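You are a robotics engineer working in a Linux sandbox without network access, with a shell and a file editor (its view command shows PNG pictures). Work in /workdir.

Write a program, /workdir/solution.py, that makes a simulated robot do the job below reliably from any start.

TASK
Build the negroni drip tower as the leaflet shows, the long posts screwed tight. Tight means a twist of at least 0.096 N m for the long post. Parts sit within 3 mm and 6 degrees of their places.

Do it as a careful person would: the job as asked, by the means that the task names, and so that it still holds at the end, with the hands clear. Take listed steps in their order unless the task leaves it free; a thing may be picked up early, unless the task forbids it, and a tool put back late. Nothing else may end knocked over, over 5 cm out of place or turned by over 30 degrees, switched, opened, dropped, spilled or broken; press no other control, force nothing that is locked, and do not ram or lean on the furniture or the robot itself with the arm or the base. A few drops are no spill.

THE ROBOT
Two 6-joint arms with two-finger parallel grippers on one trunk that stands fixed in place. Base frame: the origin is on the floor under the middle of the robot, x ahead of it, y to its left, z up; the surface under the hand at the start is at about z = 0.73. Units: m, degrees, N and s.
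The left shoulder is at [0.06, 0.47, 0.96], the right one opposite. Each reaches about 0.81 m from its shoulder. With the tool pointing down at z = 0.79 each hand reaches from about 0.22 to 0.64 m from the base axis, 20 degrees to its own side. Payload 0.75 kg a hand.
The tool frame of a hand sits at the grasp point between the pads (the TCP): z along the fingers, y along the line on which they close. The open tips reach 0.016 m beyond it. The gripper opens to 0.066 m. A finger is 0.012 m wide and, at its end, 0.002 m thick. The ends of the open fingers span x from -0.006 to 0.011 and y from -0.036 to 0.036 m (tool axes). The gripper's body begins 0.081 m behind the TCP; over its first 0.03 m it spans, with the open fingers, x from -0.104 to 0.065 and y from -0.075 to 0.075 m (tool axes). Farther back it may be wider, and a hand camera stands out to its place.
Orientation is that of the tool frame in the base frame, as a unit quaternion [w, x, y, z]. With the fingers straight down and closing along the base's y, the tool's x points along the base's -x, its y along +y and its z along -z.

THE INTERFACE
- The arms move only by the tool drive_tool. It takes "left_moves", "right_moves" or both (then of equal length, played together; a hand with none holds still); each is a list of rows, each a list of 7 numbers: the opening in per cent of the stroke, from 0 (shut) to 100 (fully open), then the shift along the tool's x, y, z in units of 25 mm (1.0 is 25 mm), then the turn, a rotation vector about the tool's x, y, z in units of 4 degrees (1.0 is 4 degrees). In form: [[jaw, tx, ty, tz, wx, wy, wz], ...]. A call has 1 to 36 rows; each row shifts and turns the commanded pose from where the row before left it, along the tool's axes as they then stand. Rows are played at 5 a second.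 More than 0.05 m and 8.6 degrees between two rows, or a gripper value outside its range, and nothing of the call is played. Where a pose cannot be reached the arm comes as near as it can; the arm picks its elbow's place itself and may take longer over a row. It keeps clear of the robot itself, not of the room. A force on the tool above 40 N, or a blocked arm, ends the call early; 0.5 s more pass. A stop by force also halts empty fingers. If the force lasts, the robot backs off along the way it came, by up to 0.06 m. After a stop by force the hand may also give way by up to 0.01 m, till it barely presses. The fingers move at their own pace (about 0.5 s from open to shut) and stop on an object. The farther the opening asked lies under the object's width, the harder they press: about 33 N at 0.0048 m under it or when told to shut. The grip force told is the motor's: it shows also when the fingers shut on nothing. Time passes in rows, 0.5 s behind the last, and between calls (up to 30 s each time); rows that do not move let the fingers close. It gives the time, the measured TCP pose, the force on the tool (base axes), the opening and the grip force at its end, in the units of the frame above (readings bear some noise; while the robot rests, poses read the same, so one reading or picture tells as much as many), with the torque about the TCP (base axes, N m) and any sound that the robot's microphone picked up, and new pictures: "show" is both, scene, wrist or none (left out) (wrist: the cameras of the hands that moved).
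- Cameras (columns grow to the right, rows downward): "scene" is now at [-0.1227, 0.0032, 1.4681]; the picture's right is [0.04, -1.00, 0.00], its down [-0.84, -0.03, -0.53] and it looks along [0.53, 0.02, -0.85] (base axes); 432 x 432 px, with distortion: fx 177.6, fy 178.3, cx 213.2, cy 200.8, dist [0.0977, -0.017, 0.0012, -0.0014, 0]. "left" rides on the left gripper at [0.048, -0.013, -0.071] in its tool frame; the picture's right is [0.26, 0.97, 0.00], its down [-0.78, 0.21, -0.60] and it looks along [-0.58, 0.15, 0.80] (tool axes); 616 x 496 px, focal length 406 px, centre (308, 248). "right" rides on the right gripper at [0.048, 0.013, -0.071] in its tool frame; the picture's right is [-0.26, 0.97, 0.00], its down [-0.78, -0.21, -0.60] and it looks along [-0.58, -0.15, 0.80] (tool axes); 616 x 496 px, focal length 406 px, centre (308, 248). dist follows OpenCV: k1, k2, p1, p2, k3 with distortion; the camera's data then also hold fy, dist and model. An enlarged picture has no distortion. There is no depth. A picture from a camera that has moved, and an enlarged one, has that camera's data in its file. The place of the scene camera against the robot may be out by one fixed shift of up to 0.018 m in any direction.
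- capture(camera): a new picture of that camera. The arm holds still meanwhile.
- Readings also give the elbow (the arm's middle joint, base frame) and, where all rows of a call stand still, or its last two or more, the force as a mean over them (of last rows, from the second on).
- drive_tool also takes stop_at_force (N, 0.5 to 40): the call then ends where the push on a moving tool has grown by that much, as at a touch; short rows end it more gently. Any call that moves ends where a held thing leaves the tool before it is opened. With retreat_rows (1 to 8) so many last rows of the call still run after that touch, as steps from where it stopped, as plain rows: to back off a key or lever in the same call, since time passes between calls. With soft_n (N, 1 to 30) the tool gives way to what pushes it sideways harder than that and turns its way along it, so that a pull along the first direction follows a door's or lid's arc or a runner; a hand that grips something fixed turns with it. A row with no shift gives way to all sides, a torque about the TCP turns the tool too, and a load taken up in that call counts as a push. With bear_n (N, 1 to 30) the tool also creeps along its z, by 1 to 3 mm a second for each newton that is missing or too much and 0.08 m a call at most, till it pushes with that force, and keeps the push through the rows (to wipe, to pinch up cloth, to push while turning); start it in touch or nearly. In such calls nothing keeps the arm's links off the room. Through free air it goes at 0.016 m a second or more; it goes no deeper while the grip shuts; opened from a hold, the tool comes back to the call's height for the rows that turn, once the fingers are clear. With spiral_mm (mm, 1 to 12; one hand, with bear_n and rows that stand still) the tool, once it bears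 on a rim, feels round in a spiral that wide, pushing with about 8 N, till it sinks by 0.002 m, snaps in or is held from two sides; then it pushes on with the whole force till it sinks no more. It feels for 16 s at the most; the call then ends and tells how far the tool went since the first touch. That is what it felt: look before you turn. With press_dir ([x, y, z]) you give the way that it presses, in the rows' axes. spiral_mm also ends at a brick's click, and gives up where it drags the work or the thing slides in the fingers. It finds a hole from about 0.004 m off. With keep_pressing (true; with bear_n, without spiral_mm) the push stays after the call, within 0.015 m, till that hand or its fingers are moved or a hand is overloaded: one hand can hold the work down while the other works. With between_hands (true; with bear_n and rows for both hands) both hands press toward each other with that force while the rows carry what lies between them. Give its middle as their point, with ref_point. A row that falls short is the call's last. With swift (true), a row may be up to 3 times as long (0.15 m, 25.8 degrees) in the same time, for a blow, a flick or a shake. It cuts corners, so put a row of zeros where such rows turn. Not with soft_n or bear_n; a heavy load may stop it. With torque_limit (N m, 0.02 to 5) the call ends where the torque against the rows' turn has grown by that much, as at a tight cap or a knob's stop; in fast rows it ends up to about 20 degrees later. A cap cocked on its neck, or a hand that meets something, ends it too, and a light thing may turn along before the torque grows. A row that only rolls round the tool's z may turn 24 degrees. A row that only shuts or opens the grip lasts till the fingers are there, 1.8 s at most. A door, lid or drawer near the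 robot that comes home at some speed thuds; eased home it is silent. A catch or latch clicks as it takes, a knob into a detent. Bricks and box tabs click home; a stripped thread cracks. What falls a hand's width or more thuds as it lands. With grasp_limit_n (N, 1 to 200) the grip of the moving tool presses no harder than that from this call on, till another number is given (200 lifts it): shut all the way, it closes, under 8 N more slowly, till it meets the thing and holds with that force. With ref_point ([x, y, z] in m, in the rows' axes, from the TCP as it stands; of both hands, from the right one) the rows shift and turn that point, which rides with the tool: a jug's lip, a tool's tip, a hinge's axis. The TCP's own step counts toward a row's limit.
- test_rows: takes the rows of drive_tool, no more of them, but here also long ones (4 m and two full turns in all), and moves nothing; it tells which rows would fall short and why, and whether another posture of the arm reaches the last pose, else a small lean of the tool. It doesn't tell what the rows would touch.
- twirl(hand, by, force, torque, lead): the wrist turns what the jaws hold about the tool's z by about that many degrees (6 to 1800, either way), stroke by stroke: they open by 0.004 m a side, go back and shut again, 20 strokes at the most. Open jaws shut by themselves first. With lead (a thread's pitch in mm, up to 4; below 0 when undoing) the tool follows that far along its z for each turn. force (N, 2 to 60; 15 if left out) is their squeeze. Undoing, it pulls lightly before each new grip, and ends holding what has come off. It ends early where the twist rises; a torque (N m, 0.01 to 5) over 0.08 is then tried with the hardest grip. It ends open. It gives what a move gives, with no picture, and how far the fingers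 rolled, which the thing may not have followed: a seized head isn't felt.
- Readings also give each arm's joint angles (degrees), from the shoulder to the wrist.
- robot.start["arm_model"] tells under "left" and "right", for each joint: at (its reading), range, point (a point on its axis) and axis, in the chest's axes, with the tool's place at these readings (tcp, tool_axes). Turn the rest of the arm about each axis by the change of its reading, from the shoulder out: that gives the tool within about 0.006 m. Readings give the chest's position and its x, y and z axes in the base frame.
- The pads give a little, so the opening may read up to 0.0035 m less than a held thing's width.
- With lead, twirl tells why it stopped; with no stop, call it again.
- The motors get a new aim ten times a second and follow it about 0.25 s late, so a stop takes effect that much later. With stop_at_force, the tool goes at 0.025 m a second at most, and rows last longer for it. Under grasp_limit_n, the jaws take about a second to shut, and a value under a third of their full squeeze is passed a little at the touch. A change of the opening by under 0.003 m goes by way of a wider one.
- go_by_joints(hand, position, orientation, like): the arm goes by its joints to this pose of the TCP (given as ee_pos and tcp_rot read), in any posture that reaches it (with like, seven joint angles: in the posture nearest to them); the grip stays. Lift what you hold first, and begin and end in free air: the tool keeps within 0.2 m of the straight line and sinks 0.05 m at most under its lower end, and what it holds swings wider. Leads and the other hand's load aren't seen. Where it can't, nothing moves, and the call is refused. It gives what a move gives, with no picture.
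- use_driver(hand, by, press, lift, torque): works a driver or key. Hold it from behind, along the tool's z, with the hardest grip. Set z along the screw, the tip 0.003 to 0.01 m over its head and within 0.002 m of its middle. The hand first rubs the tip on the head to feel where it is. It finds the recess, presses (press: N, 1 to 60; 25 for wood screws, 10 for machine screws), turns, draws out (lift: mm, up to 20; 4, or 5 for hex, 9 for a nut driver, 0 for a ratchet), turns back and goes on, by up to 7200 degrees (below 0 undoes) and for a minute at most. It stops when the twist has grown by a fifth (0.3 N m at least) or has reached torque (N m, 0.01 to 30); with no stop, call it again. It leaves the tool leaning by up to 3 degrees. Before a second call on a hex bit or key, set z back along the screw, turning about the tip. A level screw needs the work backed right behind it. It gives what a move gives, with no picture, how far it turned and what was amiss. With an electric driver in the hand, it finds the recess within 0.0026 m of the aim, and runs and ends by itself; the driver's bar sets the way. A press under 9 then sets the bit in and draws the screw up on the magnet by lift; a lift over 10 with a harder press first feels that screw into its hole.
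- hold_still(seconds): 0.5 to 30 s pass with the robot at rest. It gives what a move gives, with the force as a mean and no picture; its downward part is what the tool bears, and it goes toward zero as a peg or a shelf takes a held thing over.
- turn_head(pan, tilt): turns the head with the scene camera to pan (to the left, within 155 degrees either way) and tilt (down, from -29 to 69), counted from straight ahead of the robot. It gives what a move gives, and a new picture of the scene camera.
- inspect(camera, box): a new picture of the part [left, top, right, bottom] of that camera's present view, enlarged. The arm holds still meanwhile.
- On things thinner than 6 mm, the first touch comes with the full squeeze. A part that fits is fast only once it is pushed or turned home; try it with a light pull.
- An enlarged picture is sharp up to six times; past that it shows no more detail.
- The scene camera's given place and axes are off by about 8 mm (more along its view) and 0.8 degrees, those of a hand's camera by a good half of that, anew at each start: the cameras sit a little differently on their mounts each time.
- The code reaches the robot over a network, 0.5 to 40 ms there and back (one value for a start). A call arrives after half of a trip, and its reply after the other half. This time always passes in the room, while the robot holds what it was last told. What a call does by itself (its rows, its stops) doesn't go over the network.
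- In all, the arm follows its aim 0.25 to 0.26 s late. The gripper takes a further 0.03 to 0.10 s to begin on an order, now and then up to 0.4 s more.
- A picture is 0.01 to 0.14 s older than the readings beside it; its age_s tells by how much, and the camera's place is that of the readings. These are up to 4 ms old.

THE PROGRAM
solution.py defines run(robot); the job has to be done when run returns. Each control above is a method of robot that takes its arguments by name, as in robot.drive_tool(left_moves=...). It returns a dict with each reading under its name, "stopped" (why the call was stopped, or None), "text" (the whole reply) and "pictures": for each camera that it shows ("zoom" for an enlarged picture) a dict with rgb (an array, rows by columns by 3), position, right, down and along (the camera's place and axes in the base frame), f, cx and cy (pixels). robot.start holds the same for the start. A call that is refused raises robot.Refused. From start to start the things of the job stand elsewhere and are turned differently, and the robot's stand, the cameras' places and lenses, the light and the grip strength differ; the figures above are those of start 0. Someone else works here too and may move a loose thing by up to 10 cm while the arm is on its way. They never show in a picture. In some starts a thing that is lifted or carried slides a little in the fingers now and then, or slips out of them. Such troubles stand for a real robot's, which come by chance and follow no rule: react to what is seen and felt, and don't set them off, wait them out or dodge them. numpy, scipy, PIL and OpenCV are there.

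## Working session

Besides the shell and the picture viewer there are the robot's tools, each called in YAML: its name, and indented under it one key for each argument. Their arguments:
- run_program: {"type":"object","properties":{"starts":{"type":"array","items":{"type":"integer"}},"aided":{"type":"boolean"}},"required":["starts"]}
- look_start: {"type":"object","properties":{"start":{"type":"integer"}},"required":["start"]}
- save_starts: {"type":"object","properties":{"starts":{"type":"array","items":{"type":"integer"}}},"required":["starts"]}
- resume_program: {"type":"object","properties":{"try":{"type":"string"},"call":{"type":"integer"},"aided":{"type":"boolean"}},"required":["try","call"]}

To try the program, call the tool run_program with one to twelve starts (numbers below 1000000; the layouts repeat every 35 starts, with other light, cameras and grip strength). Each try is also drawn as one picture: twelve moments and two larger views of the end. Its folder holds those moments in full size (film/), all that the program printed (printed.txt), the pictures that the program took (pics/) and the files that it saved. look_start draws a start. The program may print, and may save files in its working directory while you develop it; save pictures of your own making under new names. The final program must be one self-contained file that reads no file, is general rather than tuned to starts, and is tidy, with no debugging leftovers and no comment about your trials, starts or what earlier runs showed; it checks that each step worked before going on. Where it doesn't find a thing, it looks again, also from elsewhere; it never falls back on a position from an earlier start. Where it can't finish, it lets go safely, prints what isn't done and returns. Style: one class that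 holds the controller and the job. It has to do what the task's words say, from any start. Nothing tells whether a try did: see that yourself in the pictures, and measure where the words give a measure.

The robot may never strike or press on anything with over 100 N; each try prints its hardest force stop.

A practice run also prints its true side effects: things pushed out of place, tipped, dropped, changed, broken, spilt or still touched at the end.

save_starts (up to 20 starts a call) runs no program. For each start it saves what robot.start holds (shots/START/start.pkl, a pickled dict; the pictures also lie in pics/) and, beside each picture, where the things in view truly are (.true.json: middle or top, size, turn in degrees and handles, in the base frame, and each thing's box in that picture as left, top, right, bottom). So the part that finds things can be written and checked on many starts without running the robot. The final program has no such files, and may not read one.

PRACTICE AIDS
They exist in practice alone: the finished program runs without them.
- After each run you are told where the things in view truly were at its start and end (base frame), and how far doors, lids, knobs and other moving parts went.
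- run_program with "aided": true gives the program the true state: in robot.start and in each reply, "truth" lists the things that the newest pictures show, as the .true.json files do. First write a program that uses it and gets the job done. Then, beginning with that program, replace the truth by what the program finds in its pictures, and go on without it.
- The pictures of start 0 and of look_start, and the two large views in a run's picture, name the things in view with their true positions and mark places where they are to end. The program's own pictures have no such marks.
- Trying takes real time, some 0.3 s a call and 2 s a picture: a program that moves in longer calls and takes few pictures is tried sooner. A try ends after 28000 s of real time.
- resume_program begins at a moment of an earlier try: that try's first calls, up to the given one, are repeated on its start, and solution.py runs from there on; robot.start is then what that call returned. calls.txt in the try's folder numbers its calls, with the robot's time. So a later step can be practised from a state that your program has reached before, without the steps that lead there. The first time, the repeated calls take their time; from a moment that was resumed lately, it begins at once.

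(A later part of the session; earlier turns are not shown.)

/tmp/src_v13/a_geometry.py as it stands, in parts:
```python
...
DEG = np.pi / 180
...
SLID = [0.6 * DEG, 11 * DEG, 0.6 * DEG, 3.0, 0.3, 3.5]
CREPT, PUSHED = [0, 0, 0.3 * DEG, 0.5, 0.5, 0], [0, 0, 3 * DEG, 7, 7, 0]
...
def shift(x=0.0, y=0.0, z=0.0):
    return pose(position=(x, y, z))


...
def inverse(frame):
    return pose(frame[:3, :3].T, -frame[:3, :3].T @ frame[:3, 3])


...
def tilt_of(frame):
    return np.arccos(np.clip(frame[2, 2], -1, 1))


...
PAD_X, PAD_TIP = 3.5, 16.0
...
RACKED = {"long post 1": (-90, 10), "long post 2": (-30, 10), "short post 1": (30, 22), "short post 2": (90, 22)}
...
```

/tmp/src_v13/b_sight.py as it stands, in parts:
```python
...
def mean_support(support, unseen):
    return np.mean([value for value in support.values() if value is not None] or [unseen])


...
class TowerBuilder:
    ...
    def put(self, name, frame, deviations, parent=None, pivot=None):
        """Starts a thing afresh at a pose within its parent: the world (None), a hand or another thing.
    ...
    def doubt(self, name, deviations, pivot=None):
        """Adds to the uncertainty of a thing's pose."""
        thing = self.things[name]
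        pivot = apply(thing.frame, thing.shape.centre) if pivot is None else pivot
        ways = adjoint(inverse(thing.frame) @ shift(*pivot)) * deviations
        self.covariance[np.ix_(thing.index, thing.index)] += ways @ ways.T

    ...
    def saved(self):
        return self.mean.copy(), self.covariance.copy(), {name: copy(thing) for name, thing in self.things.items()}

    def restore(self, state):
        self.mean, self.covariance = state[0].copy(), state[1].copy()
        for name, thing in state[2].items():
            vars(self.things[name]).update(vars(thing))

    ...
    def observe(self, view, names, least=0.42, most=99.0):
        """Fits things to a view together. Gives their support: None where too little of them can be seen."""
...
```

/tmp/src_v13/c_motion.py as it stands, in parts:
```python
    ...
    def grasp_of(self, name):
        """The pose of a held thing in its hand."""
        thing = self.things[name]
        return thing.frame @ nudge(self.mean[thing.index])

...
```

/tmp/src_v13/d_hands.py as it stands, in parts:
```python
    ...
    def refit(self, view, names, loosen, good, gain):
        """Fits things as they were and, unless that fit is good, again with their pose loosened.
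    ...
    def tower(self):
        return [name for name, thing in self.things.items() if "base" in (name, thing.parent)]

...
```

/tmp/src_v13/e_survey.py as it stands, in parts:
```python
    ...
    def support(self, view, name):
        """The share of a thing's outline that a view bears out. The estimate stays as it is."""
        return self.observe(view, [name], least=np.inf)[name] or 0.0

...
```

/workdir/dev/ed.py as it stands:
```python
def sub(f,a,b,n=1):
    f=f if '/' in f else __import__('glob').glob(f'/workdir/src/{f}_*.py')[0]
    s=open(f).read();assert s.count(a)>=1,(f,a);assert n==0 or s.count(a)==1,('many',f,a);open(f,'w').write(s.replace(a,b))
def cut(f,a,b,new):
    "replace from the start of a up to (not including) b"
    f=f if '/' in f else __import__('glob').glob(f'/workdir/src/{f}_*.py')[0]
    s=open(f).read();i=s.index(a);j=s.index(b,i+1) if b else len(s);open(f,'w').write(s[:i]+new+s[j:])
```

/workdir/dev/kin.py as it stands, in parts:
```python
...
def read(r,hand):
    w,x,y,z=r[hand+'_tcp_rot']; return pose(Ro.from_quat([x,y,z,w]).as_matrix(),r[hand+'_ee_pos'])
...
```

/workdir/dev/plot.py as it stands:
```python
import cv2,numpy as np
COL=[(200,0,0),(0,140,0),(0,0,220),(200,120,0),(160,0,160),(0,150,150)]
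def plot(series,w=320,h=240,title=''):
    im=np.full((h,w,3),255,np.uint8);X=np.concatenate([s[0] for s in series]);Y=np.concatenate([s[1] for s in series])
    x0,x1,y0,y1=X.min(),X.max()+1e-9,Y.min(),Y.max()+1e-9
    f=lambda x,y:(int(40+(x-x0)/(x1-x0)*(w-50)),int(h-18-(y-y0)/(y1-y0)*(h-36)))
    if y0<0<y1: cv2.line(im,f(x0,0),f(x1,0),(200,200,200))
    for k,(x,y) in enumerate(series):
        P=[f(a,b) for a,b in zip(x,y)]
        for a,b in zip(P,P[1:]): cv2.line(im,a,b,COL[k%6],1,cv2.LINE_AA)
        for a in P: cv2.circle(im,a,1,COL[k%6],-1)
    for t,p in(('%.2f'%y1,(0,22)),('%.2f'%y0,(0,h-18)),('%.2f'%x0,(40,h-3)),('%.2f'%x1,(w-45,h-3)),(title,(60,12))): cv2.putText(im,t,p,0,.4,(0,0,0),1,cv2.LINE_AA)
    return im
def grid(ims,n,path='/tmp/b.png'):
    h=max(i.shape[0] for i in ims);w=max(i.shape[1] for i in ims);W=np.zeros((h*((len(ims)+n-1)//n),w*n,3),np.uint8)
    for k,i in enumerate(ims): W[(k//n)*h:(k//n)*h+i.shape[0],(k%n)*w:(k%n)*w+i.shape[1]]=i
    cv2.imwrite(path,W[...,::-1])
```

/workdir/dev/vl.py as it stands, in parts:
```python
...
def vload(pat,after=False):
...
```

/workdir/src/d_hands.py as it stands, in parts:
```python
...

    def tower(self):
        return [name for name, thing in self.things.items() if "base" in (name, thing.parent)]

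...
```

```bash
cd /workdir; for k in 80 81 82 83 84 85 86 87 88 89; do echo "== $k"; grep "^!!\|^END\|^OFF\|misfit\|CALL" runs/046_start$k/log.txt | grep -v "torque grew" | cut -c1-230; grep "seat .*valve" runs/046_start$k/log.txt; grep "  lower" runs/046_start$k/log.txt | awk '$NF>3' | tr '\n' ';'; echo; done
```

```text
== 80
  misfit valve 1.30 [0.6 0.1 -0.4 y95 t0.6]
  misfit valve 1.58 [0.7 0.1 0.1 y96 t0.8]
END calls 705 pics 193 cpu 168 wall 1479 undone [] MB 417
OFF ['valve[ 0 -4  0] t0 y-90']
  seat 610 valve [369  30 966] err[ 6  0 -1] t1/0 dyaw-88.4
  seat 634 valve [369  28 966] err[ 6 -2 -1] t0/0 dyaw89.4

== 81
  CALL 425 drive_tool | stopped in row 11 (right hand): the held thing left the tool; the commanded pose is now the measured one | right joints allow a turn about the tool's z of: [180.0, -160.0] | heard: thud | stopped in row 11 
!! call 425 install['basket'] Failure the right arm was stopped: stopped in row 11 (right hand): the held thing left the tool; the commanded pose is now the measured one ['install', 'place', 'hover', 'travel', 'follow', 'follow', 
END calls 716 pics 209 cpu 184 wall 1513 undone [] MB 415
OFF ['valve[ 0 -5  0] t0 y-89']
  seat 648 valve [343  20 966] err[ 0 -1 -1] t0/0 dyaw88.8
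  lower 401 chamber 19.2;
== 82
!! call 659 install['short post 2'] Failure the short post 2 does not go into its place ['install', 'place']
  misfit valve 1.35 [-0.1 -0.5 -3.4 y90 t0.5]
END calls 888 pics 256 cpu 184 wall 1881 undone [] MB 415
OFF ['valve[ 1 -5  0] t0 y-90']
  seat 824 valve [337  26 966] err[ 5  3 -1] t0/0 dyaw-88.8
  lower 517 short post 2 20.8;  lower 529 short post 2 18.4;  lower 542 short post 2 19.9;  lower 557 short post 2 19.1;  lower 572 short post 2 19.0;  lower 585 short post 2 19.0;  lower 598 short post 2 19.8;  lower 613 short post 2 19.9;  lower 624 short post 2 19.1;  lower 634 short post 2 18.8;  lower 647 short post 2 19.1;  lower 658 short post 2 20.8;  lower 668 short post 2 9.7;  lower 673 short post 2 8.0;  lower 678 short post 2 6.5;
== 83
!! call 494 install['finial 1'] Failure the finial 1 cannot be set down as it is held ['install', 'place', 'hover']
!! call 545 pick['finial 2'] Failure the finial 2 is not where it was ['pick', 'look_before', 'miss']
END calls 683 pics 207 cpu 181 wall 1439 undone [] MB 419
OFF ['valve[ 0 -5  0] t0 y-89']
  seat 615 valve [349  57 966] err[ 3  4 -1] t0/0 dyaw88.2

== 84
  CALL 676 drive_tool | stopped in row 20 (right hand): the held thing left the tool; the commanded pose is now the measured one | right joints allow a turn about the tool's z of: [220.0, -130.0] | stopped in row 20 (right hand): 
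!! call 676 install['reservoir'] Failure the right arm was stopped: stopped in row 20 (right hand): the held thing left the tool; the commanded pose is now the measured one ['install', 'place', 'hover', 'carry_low', 'travel', 'fol
END calls 781 pics 233 cpu 210 wall 1619 undone [] MB 418
OFF ['long post[ 1  3 14] t1 y0(old)', 'valve[ 1 -5  0] t0 y-90']
  seat 667 valve [336  85 966] err[ 3 -9 -1] t0/0 dyaw89.2
  lower 197 long post 1 6.3;  lower 426 chamber 13.8;  lower 436 chamber 13.4;  lower 476 basket 23.2;  lower 630 finial 2 7.9;
== 85
END calls 651 pics 183 cpu 177 wall 1460 undone [] MB 414
OFF ['valve[ 0 -5  0] t0 y-90']
  seat 584 valve [303  25 966] err[ 7  1 -1] t0/0 dyaw89.0
  lower 367 chamber 15.4;
== 86
  misfit finial 2 0.86 [-0.3 0.2 -2.1 y180 t0.3]
  misfit finial 2 0.86 [-0.3 0.2 -2.1 y180 t0.3]
  CALL 641 drive_tool | stopped in row 9 (right hand): the held thing left the tool; the commanded pose is now the measured one | right joints allow a turn about the tool's z of: [40.0, -310.0] | stopped in row 9 (right hand): the
!! call 641 install['lid'] Failure the right arm was stopped: stopped in row 9 (right hand): the held thing left the tool; the commanded pose is now the measured one ['install', 'place', 'hover', 'carry_low', 'travel', 'follow', '
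END calls 696 pics 212 cpu 161 wall 1461 undone [] MB 417
OFF ['valve[ 1 -5  0] t0 y-88']
  seat 607 valve [359  53 966] err[-3  1 -1] t0/0 dyaw88.1
  lower 512 finial 1 7.2;  lower 522 finial 1 7.3;  lower 532 finial 1 7.3;  lower 542 finial 1 6.8;
== 87
!! call 302 pick['funnel'] Failure the funnel is not where it was ['pick', 'grip', 'miss']
END calls 672 pics 193 cpu 165 wall 1400 undone [] MB 407
OFF ['spreader[-2  1  0] t0 y0', 'valve[ 0 -5  0] t0 y-89']
  seat 602 valve [306  41 966] err[ 6 -1 -1] t0/0 dyaw89.0

== 88
!! call 112 pick['finial 2'] Failure the finial 2 is not where it was ['pick', 'grip', 'miss']
  misfit flask 0.85 [-0.2 -0.2 2.1 y45 t0.3]
  misfit flask 0.85 [-0.2 -0.2 2.1 y45 t0.3]
END calls 677 pics 199 cpu 154 wall 1429 undone [] MB 421
OFF ['long post[ 2  1 15] t0 y0(old)', 'valve[ 1 -5  0] t0 y-89']
  seat 604 valve [343  33 966] err[ 3  3 -1] t0/0 dyaw88.8
  lower 453 short post 1 12.9;  lower 466 short post 1 12.9;
== 89
  misfit valve 0.82 [-0.8 -0.1 -0.4 y-93 t1.4]
END calls 751 pics 212 cpu 173 wall 1579 undone [] MB 420
OFF ['valve[ 0 -5  0] t0 y86']
  seat 682 valve [349  17 966] err[-2 -5 -1] t0/0 dyaw-83.6
  lower 547 pale shelf 19.1;  lower 557 pale shelf 16.8;  lower 595 finial 1 6.7;  lower 607 finial 1 6.6;
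```

View /workdir/runs/046_start89/film.png

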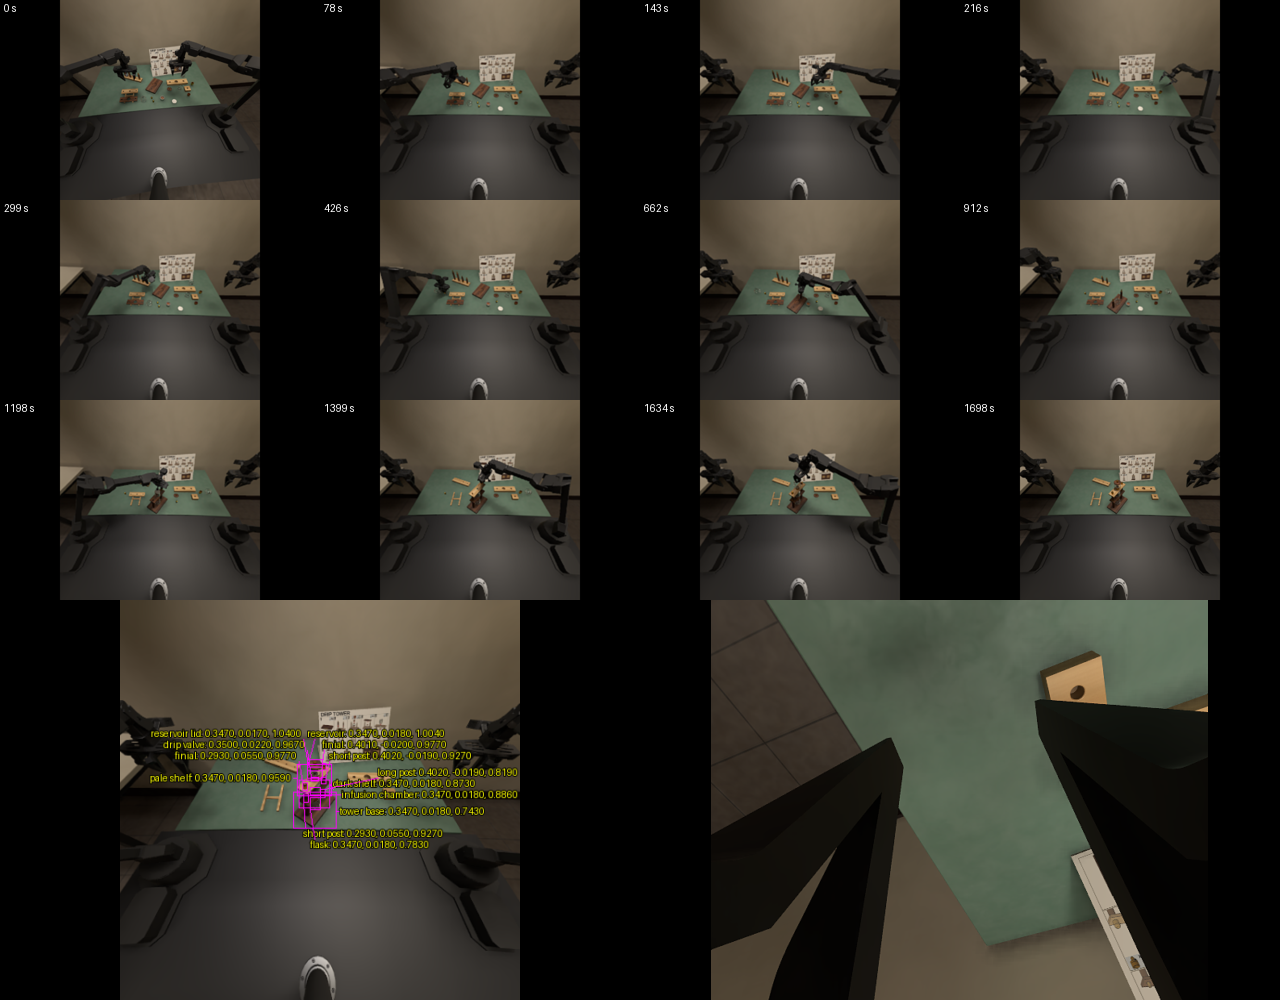

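```bash
cd /workdir && awk '/install\[.short post 2/{f=1} f{print; n++} n>75{exit}' runs/046_start82/log.txt | cut -c1-220; cat dev/at.py | head -20
```

```text
install['short post 2'] call 499 t=1253.7 cpu=152
  go 500 l 35 q [31 46 62  6 53 -6] err [1.71 0.23 0.7 ] 0.45 F [-11.5   6.6   0.9] gap 35.6
  see 501 left shortpost2:0.88/0.0
  see 501 left leaflet:0.77/0.1 rack:0.98/0.0
  go 502 l 3 q [31 49 59  6 52 -6] err [-0.    0.95  0.57] 0.19 F [-10.4   6.7   1.5] gap 35.6
  go 503 l 5 q [31 55 55  6 51 -6] err [0.14 0.85 0.38] 0.33 F [-10.9   5.7   1.9] gap 35.6
  go 505 l 6 q [31 52 52  6 55 -6] err [ 2.66 -1.86  3.32] 0.91 F [ 1.8 -0.9 -6.1] gap 19.4
  held left tilt 20 gap 19.4 cost 2
  see 506 left shortpost2:0.62/1.7
  see 506 left shortpost2:0.74/5.1
  slid 506 short post 2 [2.8 4.8 45.0 y-120 t156.8]
  go 507 l 20 q [39 34 91 -7 33 23] err [-1.79  1.85 -1.7 ] 0.97 F [ 8.8 -7.  -3.8] gap 19.4
  go 508 l 25 q [ 55  29  71 -10  61  36] err [-1.92  0.59 -4.09] 0.90 F [ 1.5 -2.1  3.4] gap 19.4
  see 509 left shortpost2:0.76/0.1
  see 509 left shortpost2:0.82/1.2
  see 509 left longpost2:0.27/0.8 darkshelf:0.90/0.7
  see 509 left longpost2:0.27/1.0 darkshelf:0.62/1.0
  go 510 l 2 q [ 55  29  72 -11  60  36] err [-0.92 -0.27  2.53] 0.32 F [ 5.9 -9.7  0.8] gap 19.4
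  see 511 left shortpost2:0.78/0.0
  see 511 left shortpost2:0.80/2.1
  see 511 left longpost2:0.61/0.5 darkshelf:0.90/0.5
  go 512 l 2 q [ 55  29  73 -11  59  37] err [-0.89  0.02 -1.83] 0.27 F [ 1.9 -2.   3. ] gap 19.4
  go 513 l 1 q [ 55  29  73 -11  58  37] err [ 0.48 -1.53 -1.34] 0.27 F [-8.5 11.5 -2.8] gap 19.4
  go 514 l 1 q [ 55  29  73 -11  58  37] err [ 0.07 -0.65 -0.75] 0.07 F [  8.4 -13.4  -0.6] gap 19.4
  go 515 l 1 q [ 55  29  73 -11  58  37] err [-0.04 -0.46 -0.15] 0.08 F [  8.2 -13.5  -1.6] gap 19.4
  go 516 l 16 q [ 55  30  75 -11  57  37] err [ 2.2  -2.81 11.82] 1.83 F [-9.5 12.5  6.3] gap 19.4
  see 517 left shortpost2:0.66/0.0
  see 517 left shortpost2:0.76/4.2
  slid 517 short post 2 [2.6 4.4 45.5 y-120 t150.9]
  lower 517 short post 2 20.8
  go 518 l 2 q [ 55  29  72 -11  59  36] err [ 0.17 -0.53  1.05] 0.12 F [ 0.3  0.6 -6.9] gap 19.4
  see 519 left shortpost2:0.77/0.1
  see 519 left shortpost2:0.83/0.2
  see 519 left longpost2:0.55/0.4 darkshelf:0.93/0.4
  go 520 l 3 q [ 57  26  79 -16  52  42] err [-1.65  0.16  0.08] 0.47 F [  6.7 -11.8  -0.5] gap 19.4
  see 521 left shortpost2:0.70/0.0
  see 521 left shortpost2:0.79/0.7
  slid 521 short post 2 [2.3 4.1 46.1 y-120 t150.6]
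  see 521 left darkshelf:0.91/0.3
  go 522 l 2 q [ 57  26  79 -16  52  41] err [ 2.16 -0.52  2.86] 0.54 F [ 1.8 -2.5 -3.9] gap 19.4
  go 523 l 3 q [ 57  26  80 -17  51  42] err [ 5.17 -1.82 11.92] 1.90 F [ 4.  -5.6 12.8] gap 19.4
  go 524 l 1 q [ 57  26  80 -17  50  42] err [ 5.44 -1.77 13.8 ] 2.00 F [ 2.6 -1.8 14.9] gap 19.4
  go 525 l 1 q [ 57  26  80 -17  50  42] err [ 5.33 -1.4  14.79] 2.12 F [ 5.2 -6.9 19.2] gap 19.4
  go 526 l 1 q [ 57  26  80 -17  50  42] err [ 4.92 -0.61 13.08] 1.91 F [ 1.9 -3.1 10.8] gap 19.5
  go 527 l 1 q [ 57  26  80 -17  50  43] err [-1.19  0.28 -0.73] 0.09 F [ 3.3 -4.  13.5] gap 19.4
  go 528 l 16 q [ 57  27  81 -17  49  43] err [ 1.93 -2.79  9.32] 1.46 F [-6.8 10.1 12.1] gap 19.4
  see 529 left shortpost2:0.67/0.2
  see 529 left shortpost2:0.80/2.9
  slid 529 short post 2 [1.7 2.9 46.5 y-120 t145.5]
  lower 529 short post 2 18.4
  go 530 l 2 q [ 57  26  79 -17  51  41] err [-1.66  0.17 -2.02] 0.81 F [ 1.6 -1.1 -7.2] gap 19.4
  see 531 left shortpost2:0.71/0.2
  see 531 left shortpost2:0.81/2.2
  slid 531 short post 2 [2.1 3.8 46.7 y-120 t149.3]
  see 531 left darkshelf:0.93/0.1
  go 532 l 2 q [ 57  25  80 -17  50  43] err [-2.91  1.44 -2.24] 0.89 F [  8.9 -11.3   0.7] gap 19.4
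  go 533 l 1 q [ 57  25  80 -17  50  43] err [-1.4   1.41 -9.97] 0.84 F [-0.2 -1.1  3.6] gap 19.4
  see 534 left shortpost2:0.71/0.2
  see 534 left shortpost2:0.86/1.8
  slid 534 short post 2 [2.5 4.6 45.5 y-120 t152.3]
  see 534 left darkshelf:0.86/0.4
  go 535 l 3 q [ 56  27  77 -14  54  40] err [-0.59  1.09 -5.82] 1.49 F [-3.6  7.4 -2.8] gap 19.4
  go 536 l 2 q [ 56  27  78 -14  53  41] err [-1.37  0.71 -1.3 ] 0.60 F [  9.  -10.8  -0.2] gap 19.4
  go 537 l 1 q [ 56  27  78 -14  52  41] err [-1.5   0.35 -0.52] 0.47 F [  7.1 -10.3  -0.1] gap 19.4
  go 538 l 1 q [ 56  27  78 -14  52  41] err [-0.52  0.03 -1.63] 0.33 F [-8.8 11.7  0. ] gap 19.4
  go 539 l 1 q [ 56  27  78 -14  52  41] err [-0.43  0.02 -0.83] 0.32 F [-3.4  3.5 -7.4] gap 19.4
  go 540 l 1 q [ 56  27  78 -14  52  41] err [-0.04 -0.2  -0.23] 0.18 F [ 5.7 -9.3 -0.7] gap 19.4
  go 541 l 16 q [ 56  28  79 -15  50  41] err [ 1.69 -1.46  9.63] 0.91 F [-6.4 10.5  6.3] gap 19.4
  see 542 left shortpost2:0.68/0.1
  see 542 left shortpost2:0.78/3.4
  slid 542 short post 2 [2.1 3.9 44.8 y-120 t147.2]
  lower 542 short post 2 19.9
  go 543 l 2 q [ 56  27  77 -15  53  40] err [-1.49  0.22 -2.6 ] 0.42 F [ 0.2 -1.1 -5.9] gap 19.4
  see 544 left shortpost2:0.73/0.2
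  see 544 left shortpost2:0.83/1.6
  slid 544 short post 2 [2.3 4.1 45.2 y-120 t149.4]
exec(open('/workdir/dev/vl.py').read())
from plot import grid
ims=[]
for run,k,p in [a.split(':') for a in sys.argv[1:]]:
    b,v=vload(f'{run}/vw/{int(k):04d}*.pkl',True);u=project(v,b.locate_camera(v.camera)[0],np.array(eval(p),float));z=2 if v.camera=='scene' else 1
    for names in ([],b.known()): 
        im=cv2.getRectSubPix(draw(b,v,[n for n in names if b.in_view(v,n)],zoom=z),(450,450),tuple(map(float,u*z)));cv2.putText(im,run[4:]+':'+k,(5,14),0,.5,(255,255,0),1);ims.append(im)
grid(ims,4)
```

```bash
cd /workdir && cat dev/ov.py; OMP_NUM_THREADS=1 python3 dev/ov.py 046_start82 501 506r 506 511 517 521
```

```text
# ov.py RUN_START call[b] ... : overlays after (or b: before) the fit -> /tmp/b.png
exec(open('/workdir/dev/vl.py').read())
from plot import grid
ims=[]
for k in sys.argv[2:]:
    b,v=vload(f"{sys.argv[1]}/vw/{int(k.rstrip('br')):04d}*.pkl",k[-1] not in 'br')
    im=draw(b,v,[n for n in b.known() if b.in_view(v,n) and k[-1]!='r']);cv2.putText(im,k,(5,18),0,.6,(255,255,0),2);ims.append(im)
grid(ims,3 if len(ims)!=4 else 2)
```

View /tmp/b.png

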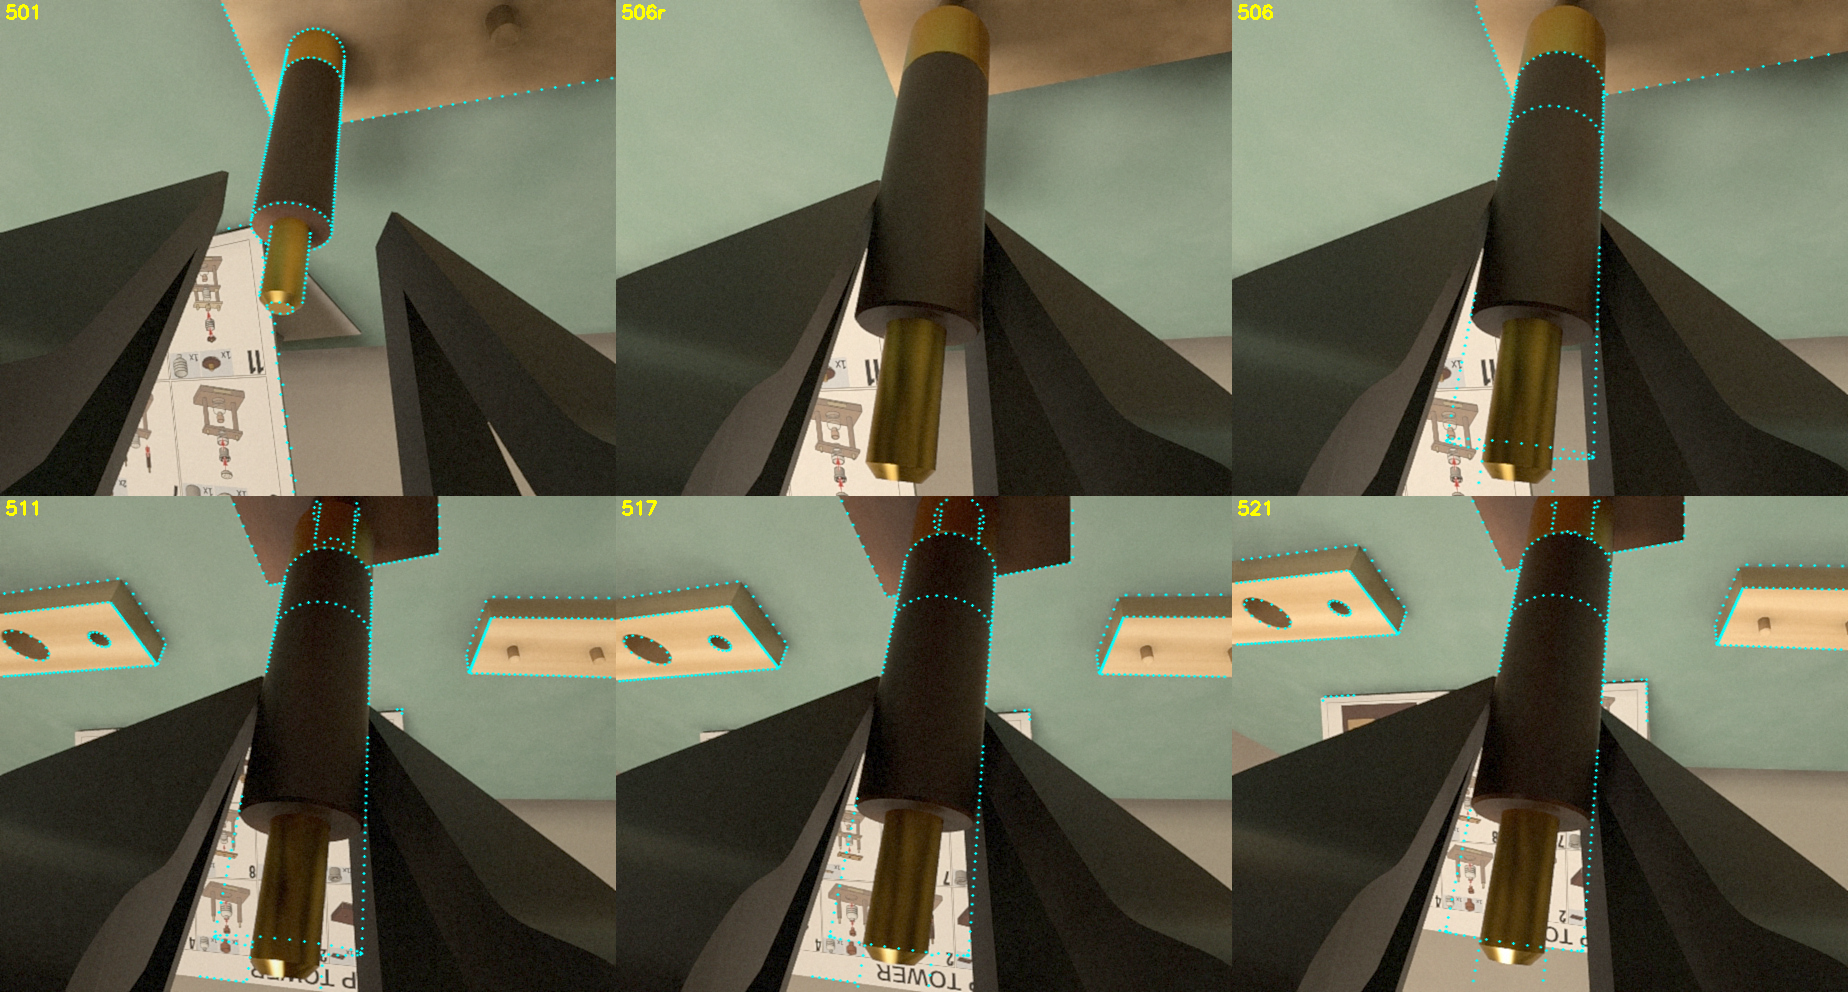

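```bash
cd /workdir && sed -n 1,75p src/a_geometry.py; grep -n "refit" src/*.py
```

```text
"""Builds the negroni drip tower.

Lengths are in millimetres and angles in radians unless a name says otherwise.
Poses are 4 x 4 matrices. One Kalman filter holds the errors of the arms and
cameras together with the poses of all things; it is fed by fitting the outlines
of the known shapes to the pictures.
"""
import itertools
from contextlib import suppress
from copy import copy
from types import SimpleNamespace as Record

import cv2
import numpy as np
from scipy.linalg import block_diag
from scipy.spatial import ConvexHull
from scipy.spatial.transform import Rotation

DEG = np.pi / 180
TABLE = 730.0
SIDE = {"left": -1, "right": 1}
OTHER = {"left": "right", "right": "left"}
UP = np.array([0.0, 0.0, 1.0])
WORKSPACE = np.array([*itertools.product((190, 820), (-690, 560), (TABLE, TABLE + 60)), (880, 0, TABLE + 280)])
EDGE, BRIGHT_LINE, DARK_LINE = range(3)
LINE_WIDTH, CLOSE_UP, TILE = 1.5, 2.3, 0.22
BACK, LIFT, HOVER = 58.0, 36.0, 22.0
IN_HAND = [0.3 * DEG, 1.0 * DEG, 0.3 * DEG, 0.8, 0.25, 0.8]
SLID = [0.6 * DEG, 11 * DEG, 0.6 * DEG, 3.0, 0.3, 3.5]
CREPT, PUSHED = [0, 0, 0.3 * DEG, 0.5, 0.5, 0], [0, 0, 3 * DEG, 7, 7, 0]
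JITTER = [0.06 * DEG] * 3 + [0.2] * 3
MODEL_ERROR = [0.1 * DEG] * 3 + [0.12] * 3


# ---------------------------------------------------------------- geometry

def pose(rotation=np.eye(3), position=(0, 0, 0)):
    result = np.eye(4)
    result[:3, :3], result[:3, 3] = rotation, position
    return result


def shift(x=0.0, y=0.0, z=0.0):
    return pose(position=(x, y, z))


def turn(axis, angle):
    """A rotation about the x, y or z axis (0, 1, 2)."""
    i, j = (axis + 1) % 3, (axis + 2) % 3
    result = np.eye(4)
    result[i, i] = result[j, j] = np.cos(angle)
    result[j, i] = np.sin(angle)
    result[i, j] = -result[j, i]
    return result


def nudge(vector):
    """The pose given by a rotation vector and a shift."""
    return pose(cv2.Rodrigues(np.asarray(vector[:3], float))[0], vector[3:])


def inverse(frame):
    return pose(frame[:3, :3].T, -frame[:3, :3].T @ frame[:3, 3])


def apply(frame, points):
    return np.asarray(points) @ frame[:3, :3].T + frame[:3, 3]


def adjoint(frame):
    """Turns a small nudge in this frame's axes into a twist of the world."""
    rotation, (x, y, z) = frame[:3, :3], frame[:3, 3]
    result = np.zeros((6, 6))
    result[:3, :3] = result[3:, 3:] = rotation
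    result[3:, :3] = np.array([[0, -z, y], [z, 0, -x], [-y, x, 0]]) @ rotation
src/d_hands.py:119:    def refit(self, view, names, loosen, good, gain):
src/d_hands.py:141:        return self.refit(view, [name], loosen, good=0.93, gain=0.07)[1]
src/d_hands.py:155:        support = self.refit(view, self.tower(), lambda: self.doubt("base", PUSHED), good=0.7, gain=0.12)[0]
```

```bash
cd /workdir && cat > /tmp/e2.py <<'E'
exec(open('/workdir/dev/ed.py').read())
cut('d','    def refit(self','    def tower(self)','''    def refit(self, view, names, loosen, ways, good, gain):
        """Fits things as they were and, unless that fit is good, again with their pose loosened in these ways.

        Keeps a later fit only where it is better by the gain. Gives the support, and whether they have moved.
        """
        before, best = self.saved(), (self.observe(view, names), False, self.saved())
        for way in ways:
            if mean_support(best[0], good) < good:
                self.restore(before)
                loosen(way)
                moved = self.observe(view, names)
                if any(moved.values()) and mean_support(moved, good) > max(mean_support(best[0], good) + gain, 0.42):
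                    best = moved, True, self.saved()
        self.restore(best[2])
        return best[:2]

    def check_grip(self, view, name):
        """Fits a held thing. Gives whether it has slid in the fingers, as a post may do by a long way."""
        def loosen(sunk):
            self.put(name, self.grasp_of(name) @ shift(z=-sunk), SLID, self.things[name].parent, pivot=(PAD_X, 0, 8))

        return self.refit(view, [name], loosen, (0, 10, 20) if name in RACKED else (0,), good=0.93, gain=0.07)[1]

''')
sub('d','''self.refit(view, self.tower(), lambda: self.doubt("base", PUSHED), good=0.7, gain=0.12)[0]''','''self.refit(view, self.tower(), lambda way: self.doubt("base", way), [PUSHED], good=0.7, gain=0.12)[0]''')
E
python3 /tmp/e2.py; cat > dev/g1.py <<'E'
# g1.py RUN... : redo check_grip on all views with a held post; print slides
exec(open('/workdir/dev/vl.py').read())
import re
for run in sys.argv[1:]:
    L=open(f'/workdir/runs/{run}/log.txt').read()
    ks=sorted({int(k) for k in re.findall(r'see (\d+) (?:left|right) (?:short|long)post\d:[\d.]+/[\d.]+\n',L)})
    out=[]
    for k in ks:
        if not glob.glob(f'/workdir/runs/{run}/vw/{k:04d}.pkl'): continue
        b,v=vload(f'{run}/vw/{k:04d}.pkl');n=b.arms[v.camera].held
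        if n not in RACKED: continue
        g=b.grasp_of(n);s=b.check_grip(v,n);d=inverse(g)@b.grasp_of(n)
        out.append(f"{k}:{b.support(v,n):.2f}"+(f"[dz{d[2,3]:.1f} t{tilt_of(d)/DEG:.1f}]" if s else ''))
    print(run,' '.join(out),flush=True)
E
(OMP_NUM_THREADS=1 python3 dev/g1.py 046_start8{0,1,2,3,4} > /tmp/g1a.txt & OMP_NUM_THREADS=1 python3 dev/g1.py 046_start8{5,6,7,8,9} > /tmp/g1b.txt; wait); cat /tmp/g1a.txt /tmp/g1b.txt
```

```text
046_start80 156:0.93 158:0.93 160:0.92 165:0.92 238:0.92 240:0.92 242:0.92 246:0.95[dz0.4 t0.8] 457:0.95 460:0.96 462:0.96 469:0.94 471:0.96 483:0.98 486:0.97 488:0.98 495:0.95 497:0.97
046_start81 162:0.88 164:0.86 166:0.88 173:0.83 234:0.87 236:0.88 238:0.87 245:0.85[dz-0.5 t0.2] 507:0.97 509:0.98 511:0.98 517:0.99 519:0.94 529:0.94 532:0.91 534:0.87 541:0.93 543:0.92
046_start82 196:0.94 198:0.92 200:0.97 207:0.96 262:0.97 264:0.94 266:0.94 270:0.94 484:0.96 487:0.95[dz-1.9 t0.4] 490:0.97 494:0.93 496:0.93 506:0.91[dz-19.7 t3.6] 509:0.96[dz-18.1 t1.2] 511:0.89[dz-17.6 t0.6] 517:0.84[dz-18.2 t6.7] 519:0.93[dz-18.3 t0.9] 521:0.97[dz-19.6 t0.4] 529:0.95[dz-16.7 t5.4] 531:0.92[dz-16.9 t2.0] 534:0.97[dz-16.5 t1.2] 542:0.98[dz-17.3 t5.6] 544:0.95[dz-18.9 t3.3] 547:0.98[dz-18.3 t1.1] 555:0.97[dz-15.1 t3.4] 557:0.87[dz0.8 t3.6] 559:0.98[dz-18.0 t1.8] 562:0.89[dz-1.0 t1.5] 570:0.85[dz1.7 t0.3] 572:0.98[dz-15.8 t5.1] 574:0.93[dz-18.0 t1.3] 577:0.92[dz-17.3 t2.0] 583:0.89[dz1.1 t4.0] 585:0.95[dz-15.2 t6.2] 587:0.97[dz-17.7 t1.9] 590:0.87[dz1.5 t0.6] 598:0.83 600:0.91[dz-0.9 t0.5] 603:0.89[dz-17.3 t3.9] 611:0.99[dz-16.9 t2.8] 613:0.87[dz1.0 t4.4] 615:0.96[dz-18.4 t0.7] 617:0.95[dz-18.3 t0.5] 624:0.99[dz-18.2 t7.0] 626:0.97[dz-17.9 t0.6] 628:0.96[dz-17.9 t0.7] 632:0.98[dz-17.7 t4.8] 634:0.94[dz-10.9 t6.4] 636:0.99[dz-17.5 t0.4] 638:0.99[dz-17.3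 t3.4] 645:0.99[dz-16.8 t7.3] 647:0.98[dz-16.9 t6.1] 649:0.98[dz-18.3 t0.6] 651:1.00[dz-18.2 t0.7] 658:0.93[dz2.0 t1.2] 663:1.00[dz-20.2 t0.4] 665:1.00[dz-20.6 t2.4] 668:0.93[dz0.3 t4.0] 670:0.94 673:0.96 675:0.97 678:0.99 702:0.98 705:0.94 707:0.95 713:0.93 715:0.95
046_start83 117:0.91 119:0.92 121:0.92 128:0.84 186:0.98[dz-0.1 t0.3] 188:0.96 190:0.97 197:0.98[dz0.1 t1.8] 199:0.94 411:0.93 414:0.91 416:0.91 423:0.91 425:0.97 439:0.95 442:0.95 444:0.95 448:0.92[dz-0.3 t5.1] 450:0.87
046_start84 185:0.88 188:0.87 190:0.88 195:0.86[dz-16.5 t2.5] 197:0.89[dz0.3 t1.8] 199:0.89[dz0.3 t1.6] 202:0.88 209:0.87 268:0.89 270:0.85 272:0.90[dz-0.6 t1.5] 279:0.87[dz0.1 t1.0] 521:0.93 524:0.89 526:0.91 530:0.92 532:0.91 543:0.93 546:0.93 548:0.94 553:0.94 555:0.97
046_start85 132:0.99 135:0.96 137:0.96 144:0.92 208:0.98 210:0.98 212:0.97 216:0.98 442:0.98 445:0.95 447:0.96 454:0.93 456:0.93 469:0.99 472:0.99 474:0.99 478:0.97[dz0.8 t1.2] 480:0.95
046_start86 135:0.82 137:0.88[dz-0.8 t0.2] 140:0.91[dz-0.3 t0.1] 147:0.90[dz-0.1 t0.6] 214:0.95 216:0.93[dz-0.3 t0.2] 219:0.90 226:0.91 422:0.97 425:0.97 427:0.95 432:0.95 434:0.89 436:0.98 449:0.90 452:0.90 454:0.91 459:0.96 461:0.94
046_start87 124:0.92 126:0.90 128:0.91 135:0.96[dz0.1 t0.4] 209:0.90 212:0.94 214:0.94 219:0.95[dz-0.2 t1.4] 457:0.97 460:0.96 462:0.94 466:0.94 468:0.93 481:0.97 484:0.92 486:0.94 493:0.97[dz0.2 t2.7] 495:0.96 497:0.95
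046_start88 159:0.94 161:0.92 163:0.93 170:0.93 226:0.91 228:0.96 230:0.94 237:0.93 441:1.00 444:0.98 446:0.96 451:0.93 453:0.93[dz0.3 t2.9] 455:0.98 457:0.99 464:0.98 466:0.95 468:0.94 470:0.93 474:0.97[dz-0.1 t2.5] 476:1.00[dz0.1 t3.3] 478:0.94 488:0.97 491:0.99 493:0.99 497:0.98 499:1.00
046_start89 183:0.94 185:0.87 187:0.85 191:0.85 268:0.90 271:0.88 273:0.88 280:0.92 480:0.96 483:0.95 485:0.96 491:0.99[dz-0.4 t2.4] 493:0.98 506:0.99 509:0.95 511:0.95 518:0.85 520:0.94
```

```bash
cd /workdir && awk '/install\[.long post 1/{f=1} f{print; n++} n>42{exit}' runs/046_start84/log.txt | cut -c1-170; OMP_NUM_THREADS=1 python3 dev/ov.py 046_start84 190 195b 195 197 199 209
```

```text
install['long post 1'] call 176 t=576.5 cpu=135
  go 177 r 26 q [ -5 -21 114   0  87   0] err [-0.45  1.52  0.12] 0.44 F [ 7.1 -1.3  0.4] gap 65.9
  go 178 l 35 q [  7  43  57   5  61 -14] err [-1.37  0.21 -1.28] 0.81 F [-11.    1.1  -0.2] gap 35.6
  see 179 left longpost1:0.82/0.3
  see 179 left rack:1.00/0.0 longpost2:0.88/0.3
  go 180 l 3 q [  7  46  55   5  60 -14] err [-0.74  0.89 -0.63] 0.16 F [-11.4   1.4   0.8] gap 35.6
  go 181 l 5 q [  7  51  52   5  58 -14] err [1.2  0.09 0.44] 0.23 F [-10.9   1.    0.9] gap 35.6
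  go 182 l 1 q [  7  51  52   5  58 -14] err [ 0.01 -0.49 -0.06] 0.25 F [16.7 -2.3 -2.7] gap 35.6
  go 184 l 6 q [  7  49  49   5  63 -13] err [-0.05 -0.49  0.35] 0.16 F [ 2.   0.1 -5.4] gap 19.4
  held left tilt 20 gap 19.4 cost 1
  see 185 left longpost1:0.88/0.5
  see 185 left longpost1:0.89/0.7
  go 187 l 43 q [ 59  12 113   8  38 -20] err [-1.09  0.38 -1.05] 0.32 F [ 5.6 -6.1 -2.6] gap 19.4
  see 188 left longpost1:0.87/0.0
  see 188 left longpost1:0.87/0.1
  see 188 left base:0.74/0.1
  go 189 l 2 q [ 59  13 113   9  36 -20] err [-0.92  0.69 -0.39] 0.20 F [ 0.5 -0.5  3.1] gap 19.4
  see 190 left longpost1:0.89/0.0
  see 190 left longpost1:0.86/0.2
  see 190 left base:0.70/0.4
  go 191 l 2 q [ 59  14 113   9  35 -21] err [-0.52  0.51  0.44] 0.23 F [0.3 0.2 3.2] gap 19.4
  go 192 l 1 q [ 59  14 114   9  35 -21] err [-0.42  0.4  -1.28] 0.31 F [-0.1  0.3  3.1] gap 19.4
  go 193 l 1 q [ 59  14 114   9  34 -21] err [-0.12 -0.1  -0.58] 0.25 F [ 1.2 -2.5  2.4] gap 19.4
  go 194 l 16 q [ 59  16 114   9  33 -21] err [ 2.98 -3.34  7.25] 1.49 F [ 3.1 -4.2  4.4] gap 19.4
  see 195 left longpost1:0.81/0.2
  see 195 left longpost1:0.86/2.2
  go 196 l 16 q [ 59  17 113   9  33 -21] err [ 2.33 -2.43  7.15] 1.08 F [ 3.3 -5.4  3.2] gap 19.4
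  see 197 left longpost1:0.80/0.2
  see 197 left longpost1:0.87/3.2
  lower 197 long post 1 6.3
  go 198 l 2 q [ 58  14 111   9  36 -21] err [-1.21  0.05 -1.35] 0.21 F [-0.7 -1.1 -5.7] gap 19.4
  see 199 left longpost1:0.76/0.2
  see 199 left longpost1:0.89/3.0
  slid 199 long post 1 [0.2 -0.9 104.7 y-75 t158.3]
  see 199 left base:0.80/0.3
  go 200 l 3 q [ 59  12 114   9  34 -21] err [ 1.88 -0.15  0.55] 0.26 F [ 5.2 -7.5 -3.1] gap 19.4
  go 201 l 2 q [ 59  13 115   9  33 -21] err [0.38 0.44 0.52] 0.55 F [0.5 0.  3.5] gap 19.4
  see 202 left longpost1:0.88/0.0
  see 202 left longpost1:0.88/0.1
  see 202 left base:0.76/0.0
  go 203 l 2 q [ 59  13 115   9  32 -21] err [ 0.27 -0.2   0.24] 0.54 F [ 1.2 -0.4  3.1] gap 19.4
  go 204 l 1 q [ 59  13 115  10  32 -22] err [-1.03 -0.41  0.23] 0.20 F [-0.8 -0.4  2.8] gap 19.4
  go 205 l 1 q [ 59  14 115  10  32 -22] err [-1.13 -0.41  0.42] 0.19 F [ 0.  -1.1  3.4] gap 19.4
```

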